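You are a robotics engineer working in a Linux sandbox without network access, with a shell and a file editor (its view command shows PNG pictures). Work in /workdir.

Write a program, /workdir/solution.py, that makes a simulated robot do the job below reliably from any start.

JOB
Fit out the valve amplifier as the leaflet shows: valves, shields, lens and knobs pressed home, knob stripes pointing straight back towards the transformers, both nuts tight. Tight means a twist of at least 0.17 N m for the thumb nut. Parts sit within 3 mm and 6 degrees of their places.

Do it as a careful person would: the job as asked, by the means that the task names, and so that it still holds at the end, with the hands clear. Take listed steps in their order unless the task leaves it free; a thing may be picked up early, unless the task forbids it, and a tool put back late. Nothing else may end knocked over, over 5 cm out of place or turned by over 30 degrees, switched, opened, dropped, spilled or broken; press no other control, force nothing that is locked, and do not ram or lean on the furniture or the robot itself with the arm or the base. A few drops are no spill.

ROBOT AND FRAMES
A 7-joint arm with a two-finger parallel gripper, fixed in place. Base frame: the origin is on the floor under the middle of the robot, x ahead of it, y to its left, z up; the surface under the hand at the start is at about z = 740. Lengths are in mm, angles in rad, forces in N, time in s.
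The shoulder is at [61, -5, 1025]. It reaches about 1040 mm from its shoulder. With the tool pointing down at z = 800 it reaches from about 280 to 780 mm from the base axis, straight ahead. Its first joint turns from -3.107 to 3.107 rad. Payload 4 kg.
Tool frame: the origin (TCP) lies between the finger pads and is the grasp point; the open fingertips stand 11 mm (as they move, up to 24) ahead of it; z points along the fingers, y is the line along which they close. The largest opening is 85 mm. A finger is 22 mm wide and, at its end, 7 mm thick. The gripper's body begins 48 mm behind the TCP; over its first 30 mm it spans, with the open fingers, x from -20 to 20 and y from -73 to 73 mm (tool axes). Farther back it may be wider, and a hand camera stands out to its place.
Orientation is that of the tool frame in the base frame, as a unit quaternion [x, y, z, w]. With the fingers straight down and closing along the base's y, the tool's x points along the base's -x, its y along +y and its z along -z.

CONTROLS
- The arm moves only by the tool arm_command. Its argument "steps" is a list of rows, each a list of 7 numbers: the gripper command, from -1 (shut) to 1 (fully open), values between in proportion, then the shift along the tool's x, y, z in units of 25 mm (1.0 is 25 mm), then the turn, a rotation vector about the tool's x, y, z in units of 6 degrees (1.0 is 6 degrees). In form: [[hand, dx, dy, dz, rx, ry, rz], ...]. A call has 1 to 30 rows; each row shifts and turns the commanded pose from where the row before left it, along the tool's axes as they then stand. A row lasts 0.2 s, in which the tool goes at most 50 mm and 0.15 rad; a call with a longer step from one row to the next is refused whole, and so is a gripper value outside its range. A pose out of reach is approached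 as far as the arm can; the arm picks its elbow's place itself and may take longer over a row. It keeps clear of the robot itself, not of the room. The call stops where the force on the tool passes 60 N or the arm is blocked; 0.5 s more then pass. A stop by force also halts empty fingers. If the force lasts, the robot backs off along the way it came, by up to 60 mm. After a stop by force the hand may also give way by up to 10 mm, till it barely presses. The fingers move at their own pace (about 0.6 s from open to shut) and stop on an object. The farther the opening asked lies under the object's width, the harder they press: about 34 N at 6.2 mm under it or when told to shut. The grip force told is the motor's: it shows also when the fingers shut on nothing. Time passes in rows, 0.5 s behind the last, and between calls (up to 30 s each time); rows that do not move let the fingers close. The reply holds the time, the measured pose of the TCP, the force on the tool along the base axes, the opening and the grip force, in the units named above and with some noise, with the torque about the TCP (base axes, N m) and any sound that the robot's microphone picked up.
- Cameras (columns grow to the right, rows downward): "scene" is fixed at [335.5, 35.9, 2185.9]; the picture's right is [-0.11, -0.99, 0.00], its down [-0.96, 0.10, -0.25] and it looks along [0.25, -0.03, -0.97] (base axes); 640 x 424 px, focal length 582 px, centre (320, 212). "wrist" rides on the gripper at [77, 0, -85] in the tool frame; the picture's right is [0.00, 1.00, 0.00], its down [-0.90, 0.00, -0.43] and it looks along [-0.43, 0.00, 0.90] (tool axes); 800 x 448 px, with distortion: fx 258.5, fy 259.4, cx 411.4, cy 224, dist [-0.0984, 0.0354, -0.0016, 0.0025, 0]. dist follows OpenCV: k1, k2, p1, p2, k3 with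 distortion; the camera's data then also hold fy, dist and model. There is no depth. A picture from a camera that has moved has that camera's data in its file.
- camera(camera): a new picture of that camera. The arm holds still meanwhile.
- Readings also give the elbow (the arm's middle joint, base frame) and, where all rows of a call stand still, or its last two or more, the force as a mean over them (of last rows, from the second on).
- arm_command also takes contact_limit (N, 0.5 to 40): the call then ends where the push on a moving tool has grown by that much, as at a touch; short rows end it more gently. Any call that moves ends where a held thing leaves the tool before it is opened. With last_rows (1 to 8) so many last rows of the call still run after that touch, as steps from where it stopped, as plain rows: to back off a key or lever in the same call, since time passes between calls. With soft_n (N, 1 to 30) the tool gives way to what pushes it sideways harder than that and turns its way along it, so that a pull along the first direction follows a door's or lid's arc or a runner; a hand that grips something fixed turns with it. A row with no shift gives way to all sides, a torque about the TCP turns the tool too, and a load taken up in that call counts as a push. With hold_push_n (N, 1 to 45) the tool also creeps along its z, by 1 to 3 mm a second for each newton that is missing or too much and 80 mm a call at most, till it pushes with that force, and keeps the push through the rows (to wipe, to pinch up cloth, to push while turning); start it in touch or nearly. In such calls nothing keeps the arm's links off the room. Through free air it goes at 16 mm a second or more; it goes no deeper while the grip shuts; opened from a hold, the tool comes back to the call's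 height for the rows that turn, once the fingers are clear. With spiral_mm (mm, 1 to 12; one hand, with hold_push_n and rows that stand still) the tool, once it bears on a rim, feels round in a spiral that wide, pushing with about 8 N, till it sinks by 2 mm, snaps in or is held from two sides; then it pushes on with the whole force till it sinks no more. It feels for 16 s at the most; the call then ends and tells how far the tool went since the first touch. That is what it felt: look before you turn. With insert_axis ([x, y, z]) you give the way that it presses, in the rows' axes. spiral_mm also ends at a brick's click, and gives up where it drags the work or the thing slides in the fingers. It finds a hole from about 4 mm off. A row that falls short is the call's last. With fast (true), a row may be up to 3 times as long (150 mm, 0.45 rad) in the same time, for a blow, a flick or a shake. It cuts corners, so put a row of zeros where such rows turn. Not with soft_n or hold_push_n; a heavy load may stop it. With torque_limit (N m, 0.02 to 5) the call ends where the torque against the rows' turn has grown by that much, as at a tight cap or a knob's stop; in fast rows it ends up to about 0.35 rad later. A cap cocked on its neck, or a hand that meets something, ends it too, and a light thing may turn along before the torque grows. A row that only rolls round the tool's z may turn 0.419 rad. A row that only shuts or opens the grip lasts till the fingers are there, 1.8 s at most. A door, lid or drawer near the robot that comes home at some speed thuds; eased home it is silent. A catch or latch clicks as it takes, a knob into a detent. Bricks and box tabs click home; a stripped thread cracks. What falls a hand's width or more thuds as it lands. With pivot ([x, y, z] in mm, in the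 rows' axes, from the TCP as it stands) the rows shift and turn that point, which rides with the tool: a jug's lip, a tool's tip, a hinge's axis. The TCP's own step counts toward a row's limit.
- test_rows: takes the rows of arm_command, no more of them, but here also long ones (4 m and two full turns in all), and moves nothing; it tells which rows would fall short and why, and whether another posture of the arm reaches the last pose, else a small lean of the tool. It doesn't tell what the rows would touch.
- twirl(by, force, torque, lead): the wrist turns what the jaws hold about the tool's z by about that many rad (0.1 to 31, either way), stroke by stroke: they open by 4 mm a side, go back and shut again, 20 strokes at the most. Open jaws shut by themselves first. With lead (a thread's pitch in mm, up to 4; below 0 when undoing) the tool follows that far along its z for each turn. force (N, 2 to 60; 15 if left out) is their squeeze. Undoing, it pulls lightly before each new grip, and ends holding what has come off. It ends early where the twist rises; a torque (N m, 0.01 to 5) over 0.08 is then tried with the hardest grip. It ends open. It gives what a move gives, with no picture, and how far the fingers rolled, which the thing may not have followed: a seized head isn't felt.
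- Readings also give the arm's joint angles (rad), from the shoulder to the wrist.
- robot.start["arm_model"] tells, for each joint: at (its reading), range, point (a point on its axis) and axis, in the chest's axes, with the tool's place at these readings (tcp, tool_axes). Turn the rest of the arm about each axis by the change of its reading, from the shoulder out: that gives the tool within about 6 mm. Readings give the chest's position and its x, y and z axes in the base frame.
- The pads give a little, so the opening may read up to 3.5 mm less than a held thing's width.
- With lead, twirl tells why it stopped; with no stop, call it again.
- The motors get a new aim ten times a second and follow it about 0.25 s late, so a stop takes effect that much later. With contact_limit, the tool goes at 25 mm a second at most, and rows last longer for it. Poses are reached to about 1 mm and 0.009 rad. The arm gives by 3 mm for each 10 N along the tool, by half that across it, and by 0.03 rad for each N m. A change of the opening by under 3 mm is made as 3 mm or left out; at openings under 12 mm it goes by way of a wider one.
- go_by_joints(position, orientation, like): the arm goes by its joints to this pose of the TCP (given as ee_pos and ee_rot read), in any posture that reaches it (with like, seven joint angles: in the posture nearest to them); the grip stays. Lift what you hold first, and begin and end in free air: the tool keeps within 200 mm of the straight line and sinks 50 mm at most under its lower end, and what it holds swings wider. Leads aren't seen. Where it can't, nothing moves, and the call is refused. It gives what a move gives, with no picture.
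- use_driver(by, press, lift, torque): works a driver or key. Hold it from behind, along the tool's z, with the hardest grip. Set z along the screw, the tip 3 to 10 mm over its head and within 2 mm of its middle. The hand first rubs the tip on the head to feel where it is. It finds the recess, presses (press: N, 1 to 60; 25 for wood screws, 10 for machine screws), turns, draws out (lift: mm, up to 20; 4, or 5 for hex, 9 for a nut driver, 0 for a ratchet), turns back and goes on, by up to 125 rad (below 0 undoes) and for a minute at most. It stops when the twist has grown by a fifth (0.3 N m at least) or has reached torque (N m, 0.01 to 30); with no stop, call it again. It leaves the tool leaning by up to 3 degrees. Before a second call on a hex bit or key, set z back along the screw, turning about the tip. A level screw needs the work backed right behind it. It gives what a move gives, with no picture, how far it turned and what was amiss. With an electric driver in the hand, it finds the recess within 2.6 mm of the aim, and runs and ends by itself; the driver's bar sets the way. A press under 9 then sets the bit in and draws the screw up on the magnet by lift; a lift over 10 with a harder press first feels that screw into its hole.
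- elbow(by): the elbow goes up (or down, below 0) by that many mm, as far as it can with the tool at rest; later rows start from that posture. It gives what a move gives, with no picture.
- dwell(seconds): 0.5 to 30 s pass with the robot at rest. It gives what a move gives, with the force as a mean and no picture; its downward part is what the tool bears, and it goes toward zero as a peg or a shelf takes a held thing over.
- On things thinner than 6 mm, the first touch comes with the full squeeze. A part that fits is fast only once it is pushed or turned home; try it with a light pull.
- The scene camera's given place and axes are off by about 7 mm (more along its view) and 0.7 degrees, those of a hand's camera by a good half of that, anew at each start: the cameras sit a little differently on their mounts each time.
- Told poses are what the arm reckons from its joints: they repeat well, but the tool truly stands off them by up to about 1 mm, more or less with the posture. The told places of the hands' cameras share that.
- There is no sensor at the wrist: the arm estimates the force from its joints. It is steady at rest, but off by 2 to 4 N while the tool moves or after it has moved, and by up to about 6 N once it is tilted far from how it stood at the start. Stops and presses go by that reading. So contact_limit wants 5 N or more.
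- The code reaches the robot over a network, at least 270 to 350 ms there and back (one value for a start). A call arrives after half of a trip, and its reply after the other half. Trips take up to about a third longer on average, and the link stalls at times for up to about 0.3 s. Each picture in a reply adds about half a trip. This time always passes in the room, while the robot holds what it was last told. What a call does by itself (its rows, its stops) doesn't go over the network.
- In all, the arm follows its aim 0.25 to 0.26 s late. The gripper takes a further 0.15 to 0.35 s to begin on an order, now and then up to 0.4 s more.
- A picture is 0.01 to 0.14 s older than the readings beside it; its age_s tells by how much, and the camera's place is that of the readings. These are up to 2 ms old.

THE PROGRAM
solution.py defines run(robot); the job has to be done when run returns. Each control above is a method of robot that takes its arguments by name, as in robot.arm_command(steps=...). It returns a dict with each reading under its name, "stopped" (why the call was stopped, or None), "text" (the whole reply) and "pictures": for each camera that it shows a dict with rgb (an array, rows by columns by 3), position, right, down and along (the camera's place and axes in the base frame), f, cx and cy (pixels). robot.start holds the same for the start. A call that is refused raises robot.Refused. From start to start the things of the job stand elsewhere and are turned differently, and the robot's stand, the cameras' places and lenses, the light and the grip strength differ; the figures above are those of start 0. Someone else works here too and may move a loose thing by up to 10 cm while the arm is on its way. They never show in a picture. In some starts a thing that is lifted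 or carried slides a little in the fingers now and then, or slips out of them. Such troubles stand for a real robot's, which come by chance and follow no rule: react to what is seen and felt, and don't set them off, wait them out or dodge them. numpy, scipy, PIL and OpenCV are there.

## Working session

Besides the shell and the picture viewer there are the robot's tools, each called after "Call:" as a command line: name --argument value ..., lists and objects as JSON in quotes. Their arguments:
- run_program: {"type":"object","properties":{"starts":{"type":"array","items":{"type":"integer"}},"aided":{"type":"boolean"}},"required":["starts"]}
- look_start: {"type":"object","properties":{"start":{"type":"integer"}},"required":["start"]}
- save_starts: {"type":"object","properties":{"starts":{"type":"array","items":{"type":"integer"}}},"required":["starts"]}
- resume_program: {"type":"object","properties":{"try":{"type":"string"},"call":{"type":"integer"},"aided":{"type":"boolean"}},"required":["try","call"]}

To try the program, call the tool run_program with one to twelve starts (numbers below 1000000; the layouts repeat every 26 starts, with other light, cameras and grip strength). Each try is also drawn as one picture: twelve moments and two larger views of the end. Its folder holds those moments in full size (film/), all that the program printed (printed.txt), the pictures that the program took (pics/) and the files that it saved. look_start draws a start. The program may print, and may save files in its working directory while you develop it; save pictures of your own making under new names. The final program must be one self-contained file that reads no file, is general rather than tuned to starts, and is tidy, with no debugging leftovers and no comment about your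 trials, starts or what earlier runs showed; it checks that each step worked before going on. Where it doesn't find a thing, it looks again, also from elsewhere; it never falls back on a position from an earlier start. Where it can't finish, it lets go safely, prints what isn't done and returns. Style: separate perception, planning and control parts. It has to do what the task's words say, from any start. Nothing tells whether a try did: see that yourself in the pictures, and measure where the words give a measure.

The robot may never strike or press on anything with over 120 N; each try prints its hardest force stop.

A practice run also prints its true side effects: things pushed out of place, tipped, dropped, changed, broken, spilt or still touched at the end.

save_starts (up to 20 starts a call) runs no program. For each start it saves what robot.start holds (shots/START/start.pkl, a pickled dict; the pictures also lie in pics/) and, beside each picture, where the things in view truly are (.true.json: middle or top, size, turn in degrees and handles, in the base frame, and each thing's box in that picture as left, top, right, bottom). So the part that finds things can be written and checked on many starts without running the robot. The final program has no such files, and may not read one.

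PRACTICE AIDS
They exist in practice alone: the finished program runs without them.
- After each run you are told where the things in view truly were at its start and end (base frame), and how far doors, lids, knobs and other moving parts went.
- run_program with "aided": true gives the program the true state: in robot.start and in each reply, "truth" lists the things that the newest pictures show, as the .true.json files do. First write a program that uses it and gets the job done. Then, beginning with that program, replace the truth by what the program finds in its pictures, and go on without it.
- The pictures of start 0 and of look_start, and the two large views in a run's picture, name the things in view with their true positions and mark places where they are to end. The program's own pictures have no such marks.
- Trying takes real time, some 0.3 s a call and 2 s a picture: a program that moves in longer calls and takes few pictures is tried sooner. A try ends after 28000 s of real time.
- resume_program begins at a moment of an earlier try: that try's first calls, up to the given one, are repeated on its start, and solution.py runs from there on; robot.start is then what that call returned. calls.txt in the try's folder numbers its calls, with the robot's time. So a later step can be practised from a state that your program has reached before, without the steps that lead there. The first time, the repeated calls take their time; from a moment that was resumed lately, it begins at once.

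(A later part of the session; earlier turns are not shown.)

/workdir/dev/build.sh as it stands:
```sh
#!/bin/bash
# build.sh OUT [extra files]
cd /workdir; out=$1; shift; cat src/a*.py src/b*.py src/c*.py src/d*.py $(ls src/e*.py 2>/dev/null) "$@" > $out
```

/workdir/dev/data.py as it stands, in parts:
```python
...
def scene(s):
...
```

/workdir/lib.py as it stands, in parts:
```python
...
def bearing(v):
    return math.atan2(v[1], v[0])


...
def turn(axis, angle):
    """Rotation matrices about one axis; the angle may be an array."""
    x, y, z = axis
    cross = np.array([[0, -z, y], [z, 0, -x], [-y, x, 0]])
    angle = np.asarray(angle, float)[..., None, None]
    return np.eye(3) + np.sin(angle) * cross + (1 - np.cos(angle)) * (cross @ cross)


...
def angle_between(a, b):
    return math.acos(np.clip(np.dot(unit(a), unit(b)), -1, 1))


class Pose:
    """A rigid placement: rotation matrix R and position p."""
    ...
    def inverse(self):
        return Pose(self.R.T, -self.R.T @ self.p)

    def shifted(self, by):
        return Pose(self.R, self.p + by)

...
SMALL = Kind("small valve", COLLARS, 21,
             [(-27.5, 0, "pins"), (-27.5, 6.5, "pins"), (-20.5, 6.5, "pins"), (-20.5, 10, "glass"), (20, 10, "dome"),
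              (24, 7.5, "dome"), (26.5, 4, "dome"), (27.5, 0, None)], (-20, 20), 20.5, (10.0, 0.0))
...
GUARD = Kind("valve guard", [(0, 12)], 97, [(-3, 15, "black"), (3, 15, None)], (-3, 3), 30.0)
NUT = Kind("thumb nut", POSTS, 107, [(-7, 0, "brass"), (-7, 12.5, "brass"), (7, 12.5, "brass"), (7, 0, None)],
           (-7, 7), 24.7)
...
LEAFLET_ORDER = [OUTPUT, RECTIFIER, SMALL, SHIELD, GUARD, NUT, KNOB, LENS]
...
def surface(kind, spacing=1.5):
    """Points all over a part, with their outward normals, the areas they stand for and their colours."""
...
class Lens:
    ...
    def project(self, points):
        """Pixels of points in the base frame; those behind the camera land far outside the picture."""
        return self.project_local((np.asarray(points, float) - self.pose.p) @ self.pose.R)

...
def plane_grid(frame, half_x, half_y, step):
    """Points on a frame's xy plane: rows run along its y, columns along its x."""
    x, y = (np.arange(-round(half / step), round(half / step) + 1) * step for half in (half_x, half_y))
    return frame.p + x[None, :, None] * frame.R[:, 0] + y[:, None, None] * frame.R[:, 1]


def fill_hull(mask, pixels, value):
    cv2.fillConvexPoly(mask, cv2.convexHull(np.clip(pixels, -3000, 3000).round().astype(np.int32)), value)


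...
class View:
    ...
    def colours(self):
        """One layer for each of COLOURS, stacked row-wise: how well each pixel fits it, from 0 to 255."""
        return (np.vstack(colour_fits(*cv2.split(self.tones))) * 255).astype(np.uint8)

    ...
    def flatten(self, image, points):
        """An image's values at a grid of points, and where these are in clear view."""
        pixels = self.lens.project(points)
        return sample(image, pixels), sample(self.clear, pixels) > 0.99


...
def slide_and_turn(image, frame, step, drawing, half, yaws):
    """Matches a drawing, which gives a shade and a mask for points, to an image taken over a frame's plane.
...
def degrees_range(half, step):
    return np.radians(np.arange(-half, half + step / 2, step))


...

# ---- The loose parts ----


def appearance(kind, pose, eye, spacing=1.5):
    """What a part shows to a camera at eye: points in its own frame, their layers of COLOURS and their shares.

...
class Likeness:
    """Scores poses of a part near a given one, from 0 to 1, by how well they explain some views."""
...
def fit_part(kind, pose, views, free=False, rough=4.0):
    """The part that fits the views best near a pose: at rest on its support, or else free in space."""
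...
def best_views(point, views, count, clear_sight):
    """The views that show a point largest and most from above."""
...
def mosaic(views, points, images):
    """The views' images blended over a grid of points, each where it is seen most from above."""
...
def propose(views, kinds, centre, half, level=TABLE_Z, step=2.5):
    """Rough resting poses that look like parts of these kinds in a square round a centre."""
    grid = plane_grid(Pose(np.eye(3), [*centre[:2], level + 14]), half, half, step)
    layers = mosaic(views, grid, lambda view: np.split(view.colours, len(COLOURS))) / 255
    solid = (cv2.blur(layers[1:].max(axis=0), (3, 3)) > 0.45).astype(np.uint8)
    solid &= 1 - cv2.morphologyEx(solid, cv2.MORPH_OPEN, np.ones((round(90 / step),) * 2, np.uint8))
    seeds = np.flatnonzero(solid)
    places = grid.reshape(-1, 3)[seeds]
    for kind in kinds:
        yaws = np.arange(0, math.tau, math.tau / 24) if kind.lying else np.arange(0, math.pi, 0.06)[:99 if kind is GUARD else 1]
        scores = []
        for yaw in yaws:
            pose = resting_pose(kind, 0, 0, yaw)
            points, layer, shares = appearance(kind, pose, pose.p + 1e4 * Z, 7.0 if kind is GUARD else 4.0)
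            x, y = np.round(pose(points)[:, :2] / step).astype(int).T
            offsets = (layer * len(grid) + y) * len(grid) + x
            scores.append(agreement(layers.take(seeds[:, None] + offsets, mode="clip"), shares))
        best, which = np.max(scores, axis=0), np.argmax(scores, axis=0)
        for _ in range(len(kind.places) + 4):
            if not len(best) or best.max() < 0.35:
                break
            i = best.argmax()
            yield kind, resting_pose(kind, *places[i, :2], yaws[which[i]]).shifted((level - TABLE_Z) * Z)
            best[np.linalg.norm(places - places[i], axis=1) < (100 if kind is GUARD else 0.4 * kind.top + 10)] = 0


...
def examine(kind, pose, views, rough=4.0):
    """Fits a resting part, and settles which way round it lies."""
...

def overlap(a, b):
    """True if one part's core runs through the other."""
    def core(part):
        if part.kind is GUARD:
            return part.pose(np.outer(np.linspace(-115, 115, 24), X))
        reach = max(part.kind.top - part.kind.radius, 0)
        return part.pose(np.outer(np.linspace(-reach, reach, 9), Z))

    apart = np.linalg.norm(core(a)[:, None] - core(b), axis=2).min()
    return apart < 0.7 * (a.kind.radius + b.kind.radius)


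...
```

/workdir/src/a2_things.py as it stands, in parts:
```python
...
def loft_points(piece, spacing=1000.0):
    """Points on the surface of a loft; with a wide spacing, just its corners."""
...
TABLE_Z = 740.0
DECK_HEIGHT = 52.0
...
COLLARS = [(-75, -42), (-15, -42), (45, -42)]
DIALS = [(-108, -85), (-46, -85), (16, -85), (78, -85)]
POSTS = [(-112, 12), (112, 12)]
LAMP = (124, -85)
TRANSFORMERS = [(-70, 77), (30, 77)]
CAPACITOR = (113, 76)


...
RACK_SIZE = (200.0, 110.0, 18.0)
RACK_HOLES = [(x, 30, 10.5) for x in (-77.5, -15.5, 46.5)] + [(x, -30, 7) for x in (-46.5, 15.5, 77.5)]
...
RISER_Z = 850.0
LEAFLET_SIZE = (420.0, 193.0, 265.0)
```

View /workdir/tmp/a.png

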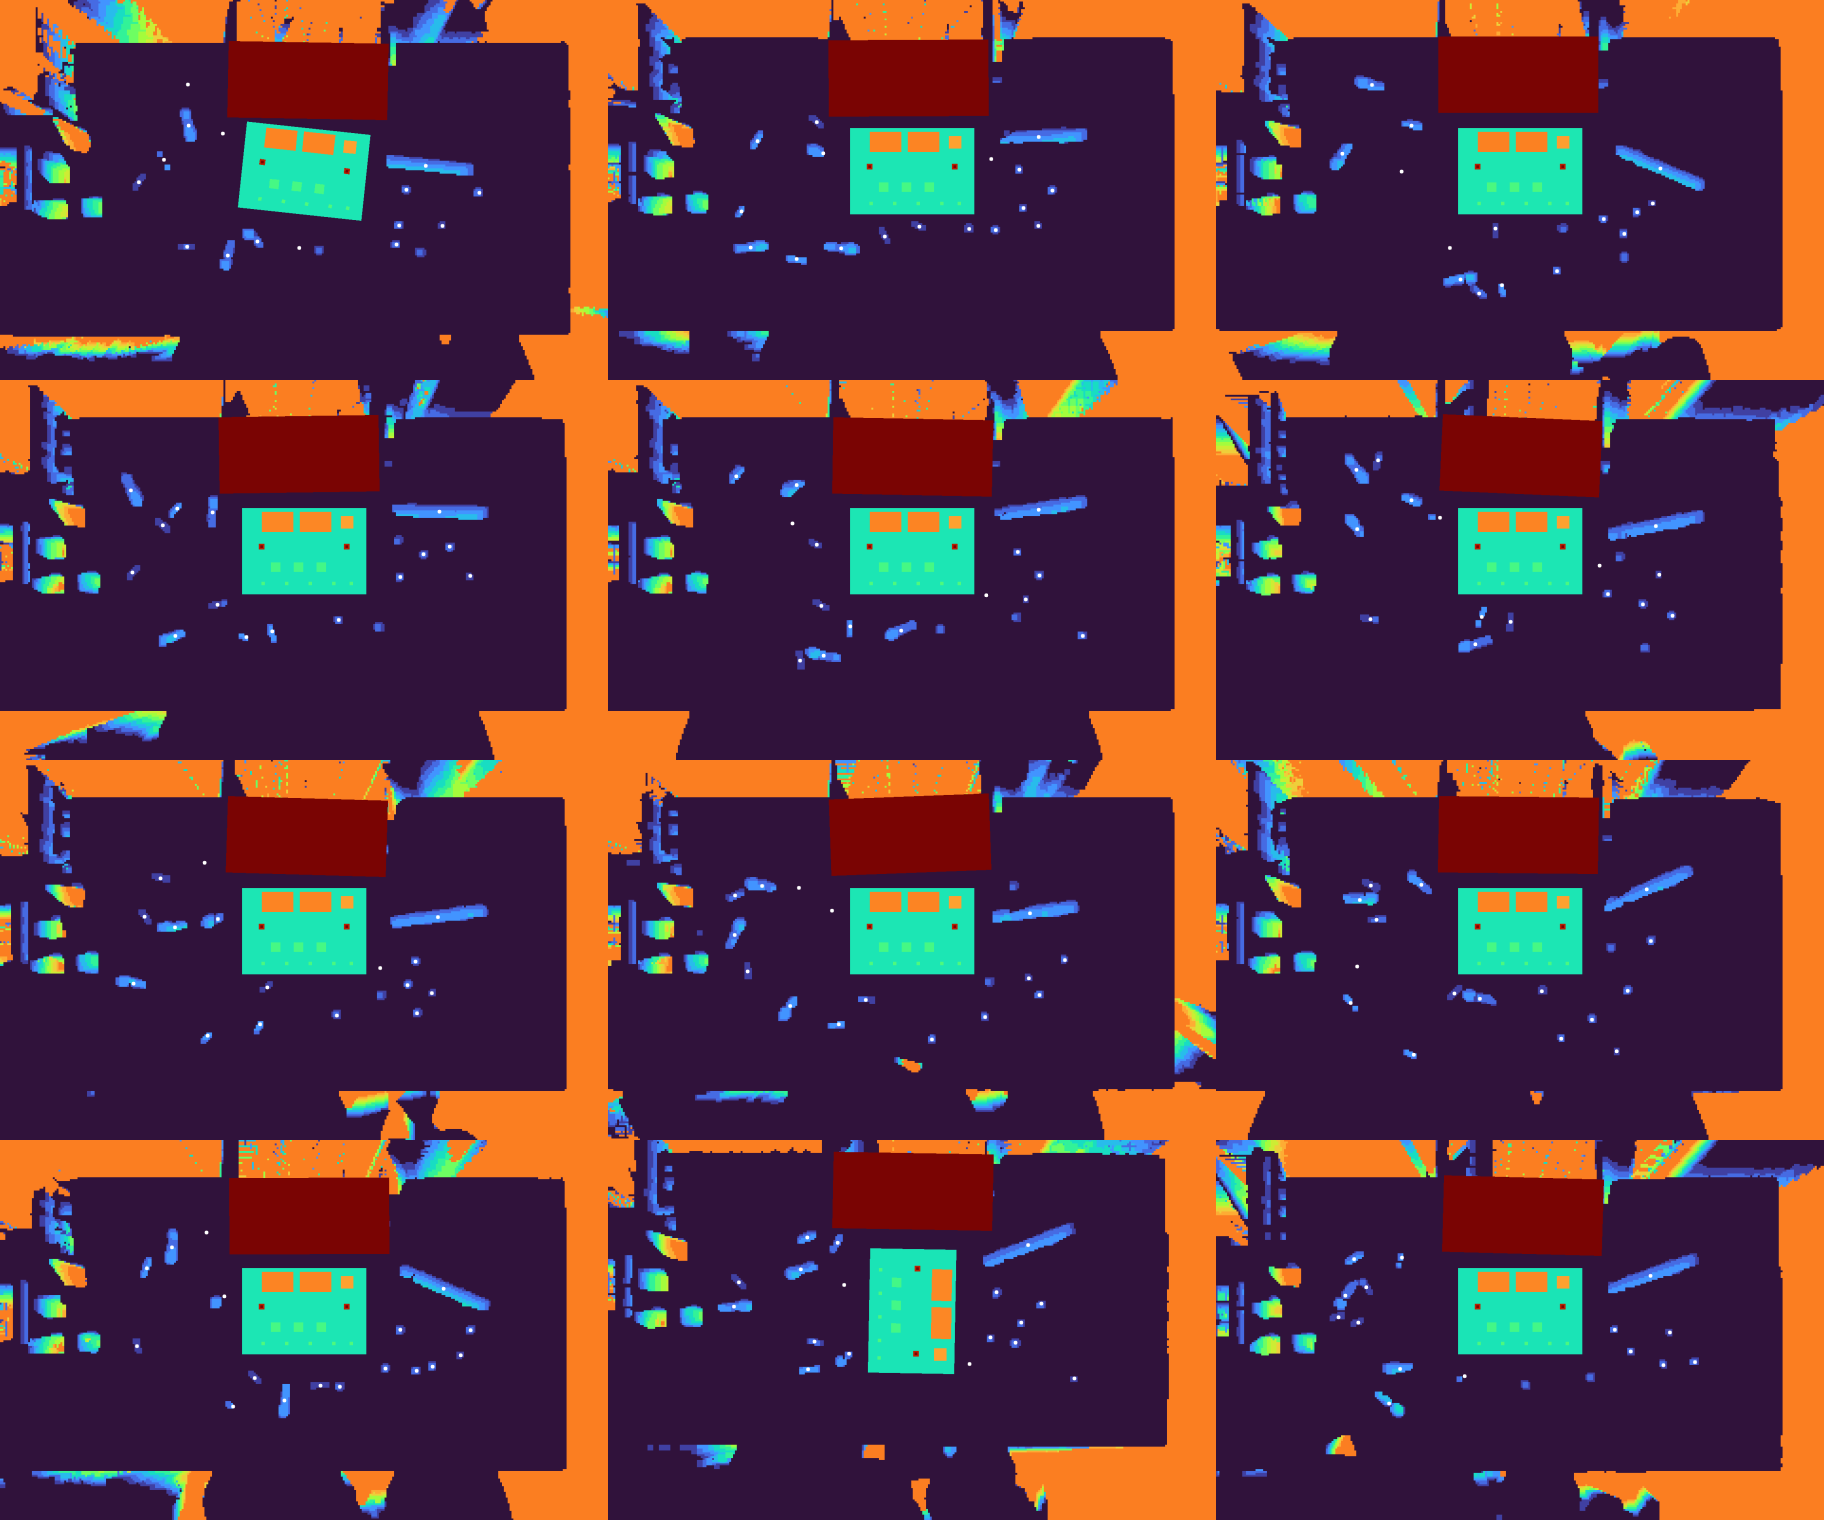

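```bash
cd /workdir; cat > src/b3_room.py <<'E'


# ---- What else stands on the table ----


def find_rack(views, centre):
    """The pose of the valve rack, found by its holes, or None."""
    def rack_print(x, y):
        holes = np.any([np.hypot(x - a, y - b) < r for a, b, r in RACK_HOLES], axis=0)
        board = (np.abs(x) < RACK_SIZE[0] / 2) & (np.abs(y) < RACK_SIZE[1] / 2)
        return np.where(holes, -1, 0.25 * board), (np.abs(x) < 108) & (np.abs(y) < 63)

    def shade(view):
        light, redness, yellowness = cv2.split(view.tones)
        return [np.where((yellowness > -0.17) & (redness < 0.15), (light - yellowness).clip(-0.6, 0.2), 0)]

    pose = Pose(np.eye(3), [*centre[:2], TABLE_Z + RACK_SIZE[2]])
    for span, step, yaws in ((560, 4.0, degrees_range(178, 4)), (10, 1.0, degrees_range(4, 0.5))):
        image = mosaic(views, plane_grid(pose, span + 124, span + 124, step), shade)[0]
        score, pose = slide_and_turn(image + 0.01 * np.sin(np.indices(image.shape).sum(axis=0) * 2.0),
                                     pose, step, rack_print, 124, yaws)
    return pose if score > 0.45 else None


def carve(views, amp, points):
    """Where on a level grid space may be filled: no view looks through it at bare wood or at the amplifier."""
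    empty = np.zeros(points.shape[:2], bool)
    chassis = amp(loft_points([(z, -164, 164, -114, 114) for z in (0, -DECK_HEIGHT)], 20))
    for view in views:
        bare = cv2.erode((view.colours[:len(view.rgb)] > 128).astype(np.uint8), np.ones((3, 3)))
        if np.all((chassis - view.lens.pose.p) @ view.lens.pose.axis > 20):
            fill_hull(bare, view.lens.project(chassis), 1)
        values, clear = view.flatten(bare, points)
        empty |= clear & (values > 0)
    return ~empty


def find_leaflet(views, amp):
    """The leaflet's pose, found as a wide thing behind the amplifier at the riser's height, or None."""
    def outline(x, y):
        return (y > 0) & (np.abs(x) < LEAFLET_SIZE[0] / 2), (np.abs(x) < 260) & (y > -40) & (y < 70)

    frame = Pose(turn(Z, bearing(amp.p) - math.pi / 2), [*amp.p[:2], RISER_Z + 6])
    filled = carve(views, amp, plane_grid(frame, 560, 560, 5.0))
    score, pose = slide_and_turn(filled, frame, 5.0, outline, 280, degrees_range(50, 1))
    return pose.shifted(-6 * Z) if score > 0.6 else None


def disc(radius):
    return cv2.getStructuringElement(cv2.MORPH_ELLIPSE, (2 * round(radius) + 1,) * 2)


class HeightMap:
    """The height of the highest thing over each square millimetre round a centre."""

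    HALF = 800

    def __init__(self, centre, heights=None):
        self.centre = centre
        self.heights = np.full((2 * self.HALF + 1,) * 2, TABLE_Z, np.float32) if heights is None else heights
        self.widened = {0: self.heights}

    def copy(self):
        return HeightMap(self.centre, self.heights.copy())

    def grid(self, z, step):
        return plane_grid(Pose(np.eye(3), [*self.centre[:2], z]), self.HALF, self.HALF, step)

    def cells(self, points):
        return tuple(np.clip(points[..., i] - (self.centre[i] - self.HALF - 0.5), 0, 2 * self.HALF).astype(np.int32)
                     for i in (1, 0))

    def at(self, points, margin=0):
        """The greatest height within a margin round each point."""
        if margin not in self.widened:
            known = max(m for m in self.widened if m < margin)
            kernel = disc(margin - known) if margin < 20 else np.ones((2 * (margin - known) + 1,) * 2, np.uint8)
            self.widened[margin] = cv2.dilate(self.widened[known], kernel)
        return self.widened[margin][self.cells(points)]

    def footprint(self, points, margin=0):
        """The cells under the convex hull of some points, as a window of the map and a mask in it."""
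        row, column = self.cells(points)
        top, left = max(row.min() - margin, 0), max(column.min() - margin, 0)
        window = self.heights[top:row.max() + margin + 1, left:column.max() + margin + 1]
        mask = np.zeros(window.shape, np.uint8)
        fill_hull(mask, np.column_stack([column - left, row - top]), 1)
        return window, cv2.dilate(mask, disc(margin)) > 0

    def erase(self, points, margin):
        window, mask = self.footprint(points, margin)
        window[mask] = TABLE_Z

    def add_block(self, pose, x, y, half_x, half_y, height):
        corners = pose([(x + i * half_x, y + j * half_y, height) for i in (-1, 1) for j in (-1, 1)])
        window, mask = self.footprint(corners)
        window[mask] = np.maximum(window[mask], corners[0, 2])

    def add_part(self, part):
        points = part.pose(surface(part.kind, 0.7)[0])
        np.maximum.at(self.heights, self.cells(points), points[:, 2].astype(np.float32))

    def clear_sight(self, point, eye):
        """True if nothing taller than a lying part stands between a point and a camera."""
        ray = point + np.outer(np.linspace(0, 1, 60), eye - point)
        ray = ray[ray[:, 2] > point[2] + 38]
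        return bool(np.all(self.at(ray) < ray[:, 2]))


@dataclass
class Bench:
    """What is known of the things on the table."""

    amp: Pose
    leaflet: Pose
    rack: Pose = None
    guard_rest: Pose = None
    strangers: HeightMap = None                      # things that are no part of the job
    loose: list = field(default_factory=list)
    fitted: dict = field(default_factory=dict)       # by (kind, place)

    def seat(self, kind, place, yaw=0.0):
        return self.amp @ Pose(turn(Z, yaw), [*place, kind.seat])

    def on_table(self, points, margin=0):
        """True for points over the stretch of table that is worked on."""
        x, y, _ = np.moveaxis(self.leaflet.inverse()(points), -1, 0)
        return (np.abs(x) < 750 - margin) & (y > margin - BENCH_DEPTH) & (y < LEAFLET_SIZE[1] - margin)

    def room(self, without=()):
        """A height map of all but the given parts."""
        room = self.strangers.copy() if self.strangers else HeightMap(self.amp.p)
        room.add_block(self.amp, 0, 0, 162, 112, 0)
        for places, half_x, half_y, height in DECK_BLOCKS:
            for x, y in places:
                room.add_block(self.amp, x, y, half_x, half_y, height)
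        width, depth, height = LEAFLET_SIZE
        room.add_block(self.leaflet, 0, depth / 2, width / 2 + 16, depth / 2 + 12, 2)
        for y in np.arange(0, depth + 8, 8):
            room.add_block(self.leaflet, 0, y, width / 2 + 4, 8, y * height / depth + 10)
        if self.rack:
            room.add_block(self.rack, 0, 0, RACK_SIZE[0] / 2, RACK_SIZE[1] / 2, 0)
        for x in (-70, 70) if self.guard_rest else ():
            room.add_block(self.guard_rest, x, 0, 8, 26, GUARD.foot)
        for part in [*self.loose, *self.fitted.values()]:
            if part not in without:
                room.add_part(part)
        return room


def map_strangers(views, bench, step=5.0):
    """A height map of whatever stands on the table and is none of the known things."""
    strangers = HeightMap(bench.amp.p)
    standing = bench.on_table(strangers.grid(TABLE_Z, step))
    heights = np.full(standing.shape, TABLE_Z, np.float32)
    for z in np.arange(TABLE_Z + 8, RISER_Z, 10):
        standing &= carve(views, bench.amp, strangers.grid(z, step))
        heights[standing] = z + 12
    strangers.heights[:] = cv2.resize(heights, strangers.heights.shape, interpolation=cv2.INTER_NEAREST)
    strangers.erase(bench.amp(loft_points([(0, -162, 162, -112, 112)] * 2)), 14)
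    for part in bench.loose:
        strangers.erase(part.pose(surface(part.kind, 4.0)[0]), 20)
    solid = cv2.morphologyEx(strangers.heights, cv2.MORPH_OPEN, np.ones((13, 13), np.uint8))
    return HeightMap(bench.amp.p, cv2.dilate(solid, disc(6)))


def leaning_in_rack(views, bench, room):
    """Rough poses of small valves that stand or lean in the rack's holes."""
    for x, y, _ in RACK_HOLES if bench.rack else ():
        hole = bench.rack([x, y, -4])
        near = best_views(hole, views, 3, room.clear_sight)
        poses = [Pose(R, hole + R[:, 2] * SMALL.top * 0.75)
                 for R in [np.eye(3)] + [turn(Z, yaw) @ turn(Y, 0.42) for yaw in degrees_range(165, 30)]]
        scores = [Likeness(SMALL, pose, near)([pose])[0] for pose in poses]
        if max(scores) > 0.35:
            yield poses[np.argmax(scores)]


def find_parts(views, bench, wanted, centre, half):
    """The likeliest loose parts in a square round a centre, besides the known ones; wanted lists their kinds."""
    room, kinds, found = bench.room(), list(dict.fromkeys(wanted)), []

    def near(pose, count=3):
        return best_views(pose.p, views, count, room.clear_sight)

    for kind, pose in propose(views, kinds, centre, half):
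        if bench.on_table(pose.p) and room.at(pose.p) < TABLE_Z + DECK_HEIGHT - 5:
            part = examine(kind, pose, near(pose))
            found.append(settle(part, near(pose, 5)) if kind.lying and part.score > 0.4 else part)
    if SMALL in kinds:
        found += [fit_part(SMALL, pose, near(pose, 5), free=True) for pose in leaning_in_rack(views, bench, room)]
    chosen, wanted = [], list(wanted)
    for part in sorted(found, key=lambda part: -part.score):
        if part.score > LIKELY and part.kind in wanted and not any(overlap(part, p) for p in chosen + bench.loose):
            chosen.append(part)
            wanted.remove(part.kind)
    return chosen
E
python3 - <<'E'
s=open('/workdir/src/a2_things.py').read()
s=s.replace('''CAPACITOR = (113, 76)
''','''DECK_BLOCKS = [(TRANSFORMERS, 41, 26, 67), ([(113, 76)], 16, 16, 61), (POSTS, 6, 6, 94), (POSTS, 3, 3, 110),
               (COLLARS, 12, 12, 12), (DIALS + [LAMP], 4, 4, 13)]      # places, half sizes and height
''').replace("LEAFLET_SIZE = (420.0, 193.0, 265.0)\n","LEAFLET_SIZE = (420.0, 193.0, 265.0)\nBENCH_DEPTH = 545.0         # the table before the leaflet\n")
open('/workdir/src/a2_things.py','w').write(s)
s=open('/workdir/src/b2_parts.py').read()
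s=s.replace('''        yaws = np.arange(0, math.tau, math.tau / 24) if kind.lying else np.arange(0, math.pi, 0.06)[:99 if kind is GUARD else 1]
''','''        yaws = degrees_range(172.5, 15) if kind.lying else degrees_range(88.5, 3) if kind is GUARD else [0.0]
''')
s=s.replace('''def overlap(a, b):''','''def settle(part, views):
    """A lying part as it is, or else propped up on something if that fits the views clearly better."""
    flat = Likeness(part.kind, part.pose, views)([part.pose])[0]
    propped = fit_part(part.kind, part.pose, views, free=True, rough=3.0)
    raised = propped.pose.p[2] > part.pose.p[2] + 1.5
    return propped if len(views) > 2 and raised and propped.score > flat + 0.06 else part


def overlap(a, b):''')
s=s.replace('''# ---- The loose parts ----

''','''# ---- The loose parts ----

LIKELY = 0.45       # the least score at which a part counts as seen

''')
open('/workdir/src/b2_parts.py','w').write(s)
E
cat > tmp/u2.py <<'E'
import sys,time; sys.path.insert(0,'.')
from dev.data import *
out={}
for s in map(int,sys.argv[1:]):
    V,amp,parts,T,st=scene(s); t0=time.time()
    b=Bench(amp,find_leaflet(V,amp),find_rack(V,amp.p))
    b.loose=find_parts(V,b,[k for k in LEAFLET_ORDER for _ in k.places],amp.p,640)
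    b.strangers=map_strangers(V,b)
    line=f'{s} n={len(b.loose)} {time.time()-t0:.0f}s:'
    for c in b.loose:
        m=[(np.linalg.norm(np.array(t['centre'])-c.pose.p),t) for kk,p,t in parts if kk is c.kind]
        d,t=min(m,key=lambda x:x[0]) if m else (99,None)
        odd=c.kind.lying and abs(c.pose.p[2]-740-c.kind.lying[0])>.01
        if (d>2.5 and not(c.kind is NUT and d>20)) or c.score<.6 or odd: line+=f' {c.kind.name[:5]} {c.score:.2f} d{d:.1f}'+(f' tilt{math.degrees(angle_between(c.pose.axis,Z)):.0f}/{t["tilt"]}' if odd else '')+';'
    print(line)
E
dev/build.sh lib.py; python3 tmp/u2.py 0 1 2 3 4 5 & python3 tmp/u2.py 6 7 8 9 10 11; wait
```

```text
6 n=17 16s: small 0.79 d3.4; valve 0.77 d3.4; small 0.66 d3.1;
7 n=17 15s:
8 n=17 13s: outpu 0.80 d2.8;
9 n=17 15s:
10 n=17 13s: knob 0.85 d2.9; valve 0.84 d2.7; outpu 0.84 d3.0; valve 0.81 d4.8; valve 0.78 d3.5;
11 n=17 13s:
0 n=17 17s:
1 n=17 14s:
2 n=17 13s: outpu 0.79 d3.4; recti 0.78 d3.0; small 0.66 d2.4 tilt24/25;
3 n=17 16s: valve 0.82 d2.8; outpu 0.77 d3.1; outpu 0.71 d2.7;
4 n=17 13s:
5 n=17 13s:
```

```bash
cd /workdir; cut -c1-330 runs/010_start7/printed.txt | grep -v "^at\|truth" | head -40; cat dev/e8.py; cut -c1-330 runs/012_start3/printed.txt | head -20; cat dev/base0.py
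```

```text
[('small valve', [719.0, 456.0, 750.0], -155.0), ('small valve', [519.0, 423.0, 750.0], 94.0), ('small valve', [444.0, 112.0, 750.0], -4.0), ('amplifier knob', [340.0, -62.0, 748.0], -131.0), ('amplifier knob', [399.0, -202.0, 748.0], 176.0), ('amplifier knob', [457.0, -345.0, 748.0], -48.0), ('amplifier knob', [549.0, -412.0, 7
goj None 52.44516566686505
grip t 19.4 p [-0.7  0.2 -0.3] F [1.2, 0.4, -3.1] T [-0.06, 0.32, -0.03] gap 30.0 31.7 []
lifted t 22.9 p [ 673.6 -332.1  803.3] F [2.1, 1.0, -5.0] T [-0.33, 0.31, -0.08] gap 30.0 31.4 []
refused it found no way there; nothing moved [-0.1  0.7 -0.1  1.   0.1  1.5 -1.6] 2.9855194056048075e-13
touch t 36.8 p [ 1.2  1.2 -0.1] F [0.6, -0.4, 1.1] T [0.08, 0.3, -0.2] gap 30.0 31.8 []
spiral t 43.6 p [-0.2  0.1 -0.3] F [2.0, 0.9, -2.3] T [-0.21, 0.32, -0.06] gap 30.0 31.8 ['the tool went since the first touch: [-1.4, -1.2, -0.2]', 'stopped in row 2: it sank and bears again, or is held from two sides; the commanded pose is now the measured one']
push t 46.2 p [-0.2  0.1 -0.3] F [-0.4, 1.6, 8.7] T [-0.19, 0.41, -0.04] gap 30.0 31.7 []
open t 48.5 p [-0.3  0.1 -0.3] F [2.7, -0.7, -2.2] T [0.03, 0.57, -0.06] gap 46.0 0.0 []
[('valve amplifier', [625.0, -10.0, 821.0], -90.0), ('valve guard', [637.0, -11.0, 889.0], -90.0), ('small valve', [719.0, 456.0, 750.0], -155.0), ('small valve', [519.0, 423.0, 750.0], 94.0), ('small valve', [444.0, 112.0, 750.0], -4.0), ('output valve', [615.0, 457.0, 755.0], -114.0), ('output valve', [744.0, 385.0, 755.0], -9
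[]
def run(robot):
    a=Arm(robot); k=Kin(robot.start); pic=robot.start['pictures']['scene']
    al=np.array(pic['along']); c=np.array(pic['position'])+al*520
    yaw=math.degrees(math.atan2(al[1],al[0])); dn=np.array(pic['down']); rt=np.array(pic['right'])
    for n,R in (('side',frame(dn,-rt)),('back',frame(dn,al)),('front',frame(dn,-al))):
        goj(a,k,c+dn*75,R)
        for g in ((85,40,20) if n!='front' else (30,)):
            if n=='side' and g==40: continue
            a.grip(gcmd(g),3); a.look(f'{n}{g}','scene')
import numpy as np, cv2, pickle, math, time
from scipy.spatial.transform import Rotation as Rot

def unit(v):
    v=np.asarray(v,float); return v/np.linalg.norm(v)
def frame(z, x):
    z=unit(z); x=unit(np.asarray(x,float)-np.dot(x,z)*z); return np.column_stack([x,np.cross(z,x),z])
def Rz(a): return Rot.from_euler('z',a,degrees=True).as_matrix()
def down(yaw=0, pitch=0):
    """tool down; camera behind; yaw about base z; pitch tips the fingers away from the camera side"""
    return Rz(yaw)@Rot.from_euler('y',-pitch,degrees=True).as_matrix()@np.diag([-1.,1,-1])
CAM_P=np.array([77.,0,-85]); CAM_A=unit([-0.43,0,0.9027])
class Arm:
    def __init__(s,robot):
        s.r=robot; s.g=1.0; s.take(robot.start); s.n=0; s.log=[]
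    def take(s,r):
        s.last=r; s.p=np.array(r['ee_pos'],float); s.R=Rot.from_quat(r['ee_rot']).as_matrix(); s.q=np.array(r['joint angles']); return r
    def rows(s,p,R,step=45,turn=0.14,p0=None,R0=None):
        p0=s.p if p0 is None else p0; R0=s.R if R0 is None else R0
        rv=Rot.from_matrix(R0.T@R).as_rotvec(); d=np.asarray(p,float)-p0
        n=max(1,int(math.ceil(max(np.linalg.norm(d)/step,np.linalg.norm(rv)/turn))))
        out=[]
        for i in range(n):
            Ri=R0@Rot.from_rotvec(rv*i/n).as_matrix()
            out.append([s.g]+list(Ri.T@d/n/25)+list(np.degrees(rv/n)/6))
        return out
    def move(s,p,R=None,step=45,turn=0.14,**kw):
        R=s.R if R is None else R
        rows=s.rows(p,R,step,turn)
        for i in range(0,len(rows),30):
            r=s.take(s.r.arm_command(steps=rows[i:i+30],**kw))
            if r['stopped']: print('stopped',r['stopped'][:50]) if not kw else 0; break
        return r
    def grip(s,g,n=1):
        s.g=g; return s.take(s.r.arm_command(steps=[[g,0,0,0,0,0,0]]*n))
    def look(s,name,cam='wrist'):
        r=s.r.camera(camera=cam); pic=r['pictures'][cam]
        pickle.dump(dict(pic=pic,p=s.p,R=s.R,q=s.q,truth=r.get('truth'),gap=s.last['finger_gap']),open(f'{name}.pkl','wb'))
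        cv2.imwrite(f'v_{name}.png',pic['rgb'][:,:,::-1]); return pic
    def view(s,target,dist,R):
        return np.asarray(target,float)-R@(CAM_P+CAM_A*dist)
```

```bash
cd /workdir; for d in 007_start3 008_start3 009_start3 011_start7; do echo == $d; sed -e 's/; the commanded pose is now the measured one//' -e 's/the tool went since the first touch/went/' -e 's/stopped in row [0-9]*: //' -e 's/ T \[[^]]*\]//' runs/$d/printed.txt | cut -c1-215 | grep "^touch\|^spiral\|^push\|^open\|^twirl\|^tw" | head -24; done
```

```text
== 007_start3
== 008_start3
touch t 44.1 p [ 0.5  3.  10.7] F [1.2, 0.8, -0.4] gap 31.2 34.1 ["the force on the tool changed by as much as was asked; the commanded pose now lies on the row's line, as far along as the tool got"]
touch t 51.6 p [ 0.1  2.2 10.7] F [0.7, 0.7, -1.4] gap 31.2 34.8 ["the force on the tool changed by as much as was asked; the commanded pose now lies on the row's line, as far along as the tool got"]
touch t 59.0 p [-0.6  1.3 10.2] F [2.5, -0.2, -0.3] gap 31.2 35.0 ["the force on the tool changed by as much as was asked; the commanded pose now lies on the row's line, as far along as the tool got"]
touch t 65.8 p [-0.5 -0.3  9.8] F [0.4, 0.9, -1.9] gap 31.2 35.3 ["the force on the tool changed by as much as was asked; the commanded pose now lies on the row's line, as far along as the tool got"]
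push 8 t 69.2 p [-0.6 -0.3  5.6] F [-2.4, 1.4, 7.9] gap 31.2 34.7 []
push 12 t 72.7 p [-0.7  0.1  5. ] F [-3.7, 1.2, 11.3] gap 31.2 34.5 []
push 16 t 76.1 p [-0.7 -0.2  4.2] F [-3.6, 2.5, 14.6] gap 31.2 34.7 []
push 22 t 79.5 p [-0.5 -0.4 -0.7] F [-9.0, 0.8, 21.7] gap 31.2 34.8 ['heard: snap']
push 30 t 83.0 p [-0.5 -0.4 -0.9] F [-13.2, 1.2, 30.5] gap 31.2 34.7 []
open t 86.6 p [ 0.2 -0.5 -1.2] F [2.4, -0.4, -0.1] gap 45.3 0.1 []
== 009_start3
touch t 52.5 p [-1.4 -0.7 10.1] F [2.0, -0.6, -0.4] gap 38.7 34.5 ['contact']
spiral t 58.2 p [-1.7 -0.5 -1.3] F [0.8, 1.0, 0.1] gap 38.7 34.8 ['went: [-0.1, -2.1, -12.1]', 'heard: snap', 'it sank and bears again, or is held from two sides']
push t 60.9 p [-0.6 -0.6 -1.6] F [-9.0, 2.8, 26.1] gap 38.7 34.9 []
open t 63.2 p [-1.4 -0.7 -1.7] F [-0.2, 0.9, -1.0] gap 51.9 0.1 []
touch t 113.7 p [ 2.5  1.8 -0.6] F [0.4, -0.5, 1.2] gap 29.1 20.9 []
spiral t 119.7 p [ 4.7  5.4 -8.1] F [-0.7, 1.3, 0.7] gap 29.1 20.3 ['went: [2.5, 3.6, -7.3]', 'it sank and bears again, or is held from two sides']
push t 122.4 p [ 4.5  5.3 -8.4] F [-9.4, 2.1, 23.1] gap 29.1 20.4 []
open t 124.8 p [ 4.5  7.9 -7.6] F [0.6, 4.7, 2.8] gap 33.9 0.0 []
touch t 164.7 p [ 2.8 -1.4 11.3] F [1.0, 1.3, -1.1] gap 28.5 34.4 ['contact']
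spiral t 181.6 p [-0.5  0.5 -2.2] F [2.8, 0.1, 1.6] gap 28.5 34.9 ['went: [-3.3, 2.0, -13.3]', 'heard: snap', 'it sank and bears again, or is held from two sides']
push t 184.2 p [-0.5  0.4 -2.8] F [-6.3, -1.1, 23.5] gap 28.5 34.4 []
open t 186.1 p [-0.1  0.1 -3.1] F [2.0, 0.7, -0.8] gap 42.3 0.0 []
== 011_start7
touch t 81.9 p [ 1.4  1.3 10.1] F [2.6, 0.1, -0.4] gap 24.7 31.7 ['contact']
spiral t 90.7 p [0.2 0.2 5.8] F [2.1, -1.2, -0.8] gap 24.7 31.6 ['went: [-1.0, -1.0, -4.4]', 'it sank and bears again, or is held from two sides']
twirl t 152.9 p [ 0.4 -0.3  3.2] F [1.2, 1.1, -3.3] gap 37.6 0.2 ['strokes: 6']
twirl t 225.7 p [ 0.3 -0.3  2.4] F [2.0, -0.7, -3.4] gap 37.6 0.1 ['strokes: 6']
twirl t 278.9 p [ 0.1 -0.3  2. ] F [3.3, -0.4, -2.5] gap 37.6 0.0 ['strokes: 5', 'stopped: the twist at the wrist rose to the torque asked for']
touch t 325.3 p [ 1.7  1.  10.6] F [1.3, 0.7, -1.0] gap 22.4 31.5 ['contact']
spiral t 330.8 p [-0.8  0.2 -0.6] F [3.0, -0.4, 0.3] gap 22.4 31.6 ['went: [-2.4, -0.7, -11.1]', 'heard: snap', 'it sank and bears again, or is held from two sides']
push t 333.4 p [-0.9  0.2 -0.7] F [-3.3, 0.0, 19.6] gap 22.4 31.7 []
open t 335.2 p [-0.9  0.2 -0.8] F [2.4, 1.1, -0.4] gap 36.5 0.1 []
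touch t 362.1 p [ 1.9  1.4 10.1] F [3.6, 0.4, -1.2] gap 16.7 31.8 ['contact']
spiral t 367.3 p [-0.1 -0.3  0.5] F [0.3, 1.3, -1.3] gap 16.3 32.0 ['went: [-2.2, -1.1, -9.3]', 'heard: snap', 'it sank and bears again, or is held from two sides']
push t 369.9 p [ 0.1 -0.1 -1. ] F [-5.4, 1.4, 19.5] gap 16.3 32.3 []
open t 371.7 p [ 0.2 -0.2 -0.9] F [2.6, -1.5, -1.2] gap 29.6 0.1 []
touch t 421.1 p [ 1.9  2.3 11.8] F [1.1, 1.2, -0.9] gap 20.5 31.8 ['contact']
spiral t 426.4 p [-1.  -0.1 -0.4] F [2.3, -0.3, -2.4] gap 20.5 31.8 ['went: [-3.3, -2.0, -12.0]', 'heard: snap', 'it sank and bears again, or is held from two sides']
push t 429.1 p [-0.4  0.4 -1.1] F [-4.8, -1.0, 21.4] gap 20.5 31.8 []
open t 430.9 p [ 0.2  0.1 -2. ] F [1.1, -1.5, -3.2] gap 33.8 0.1 []
```

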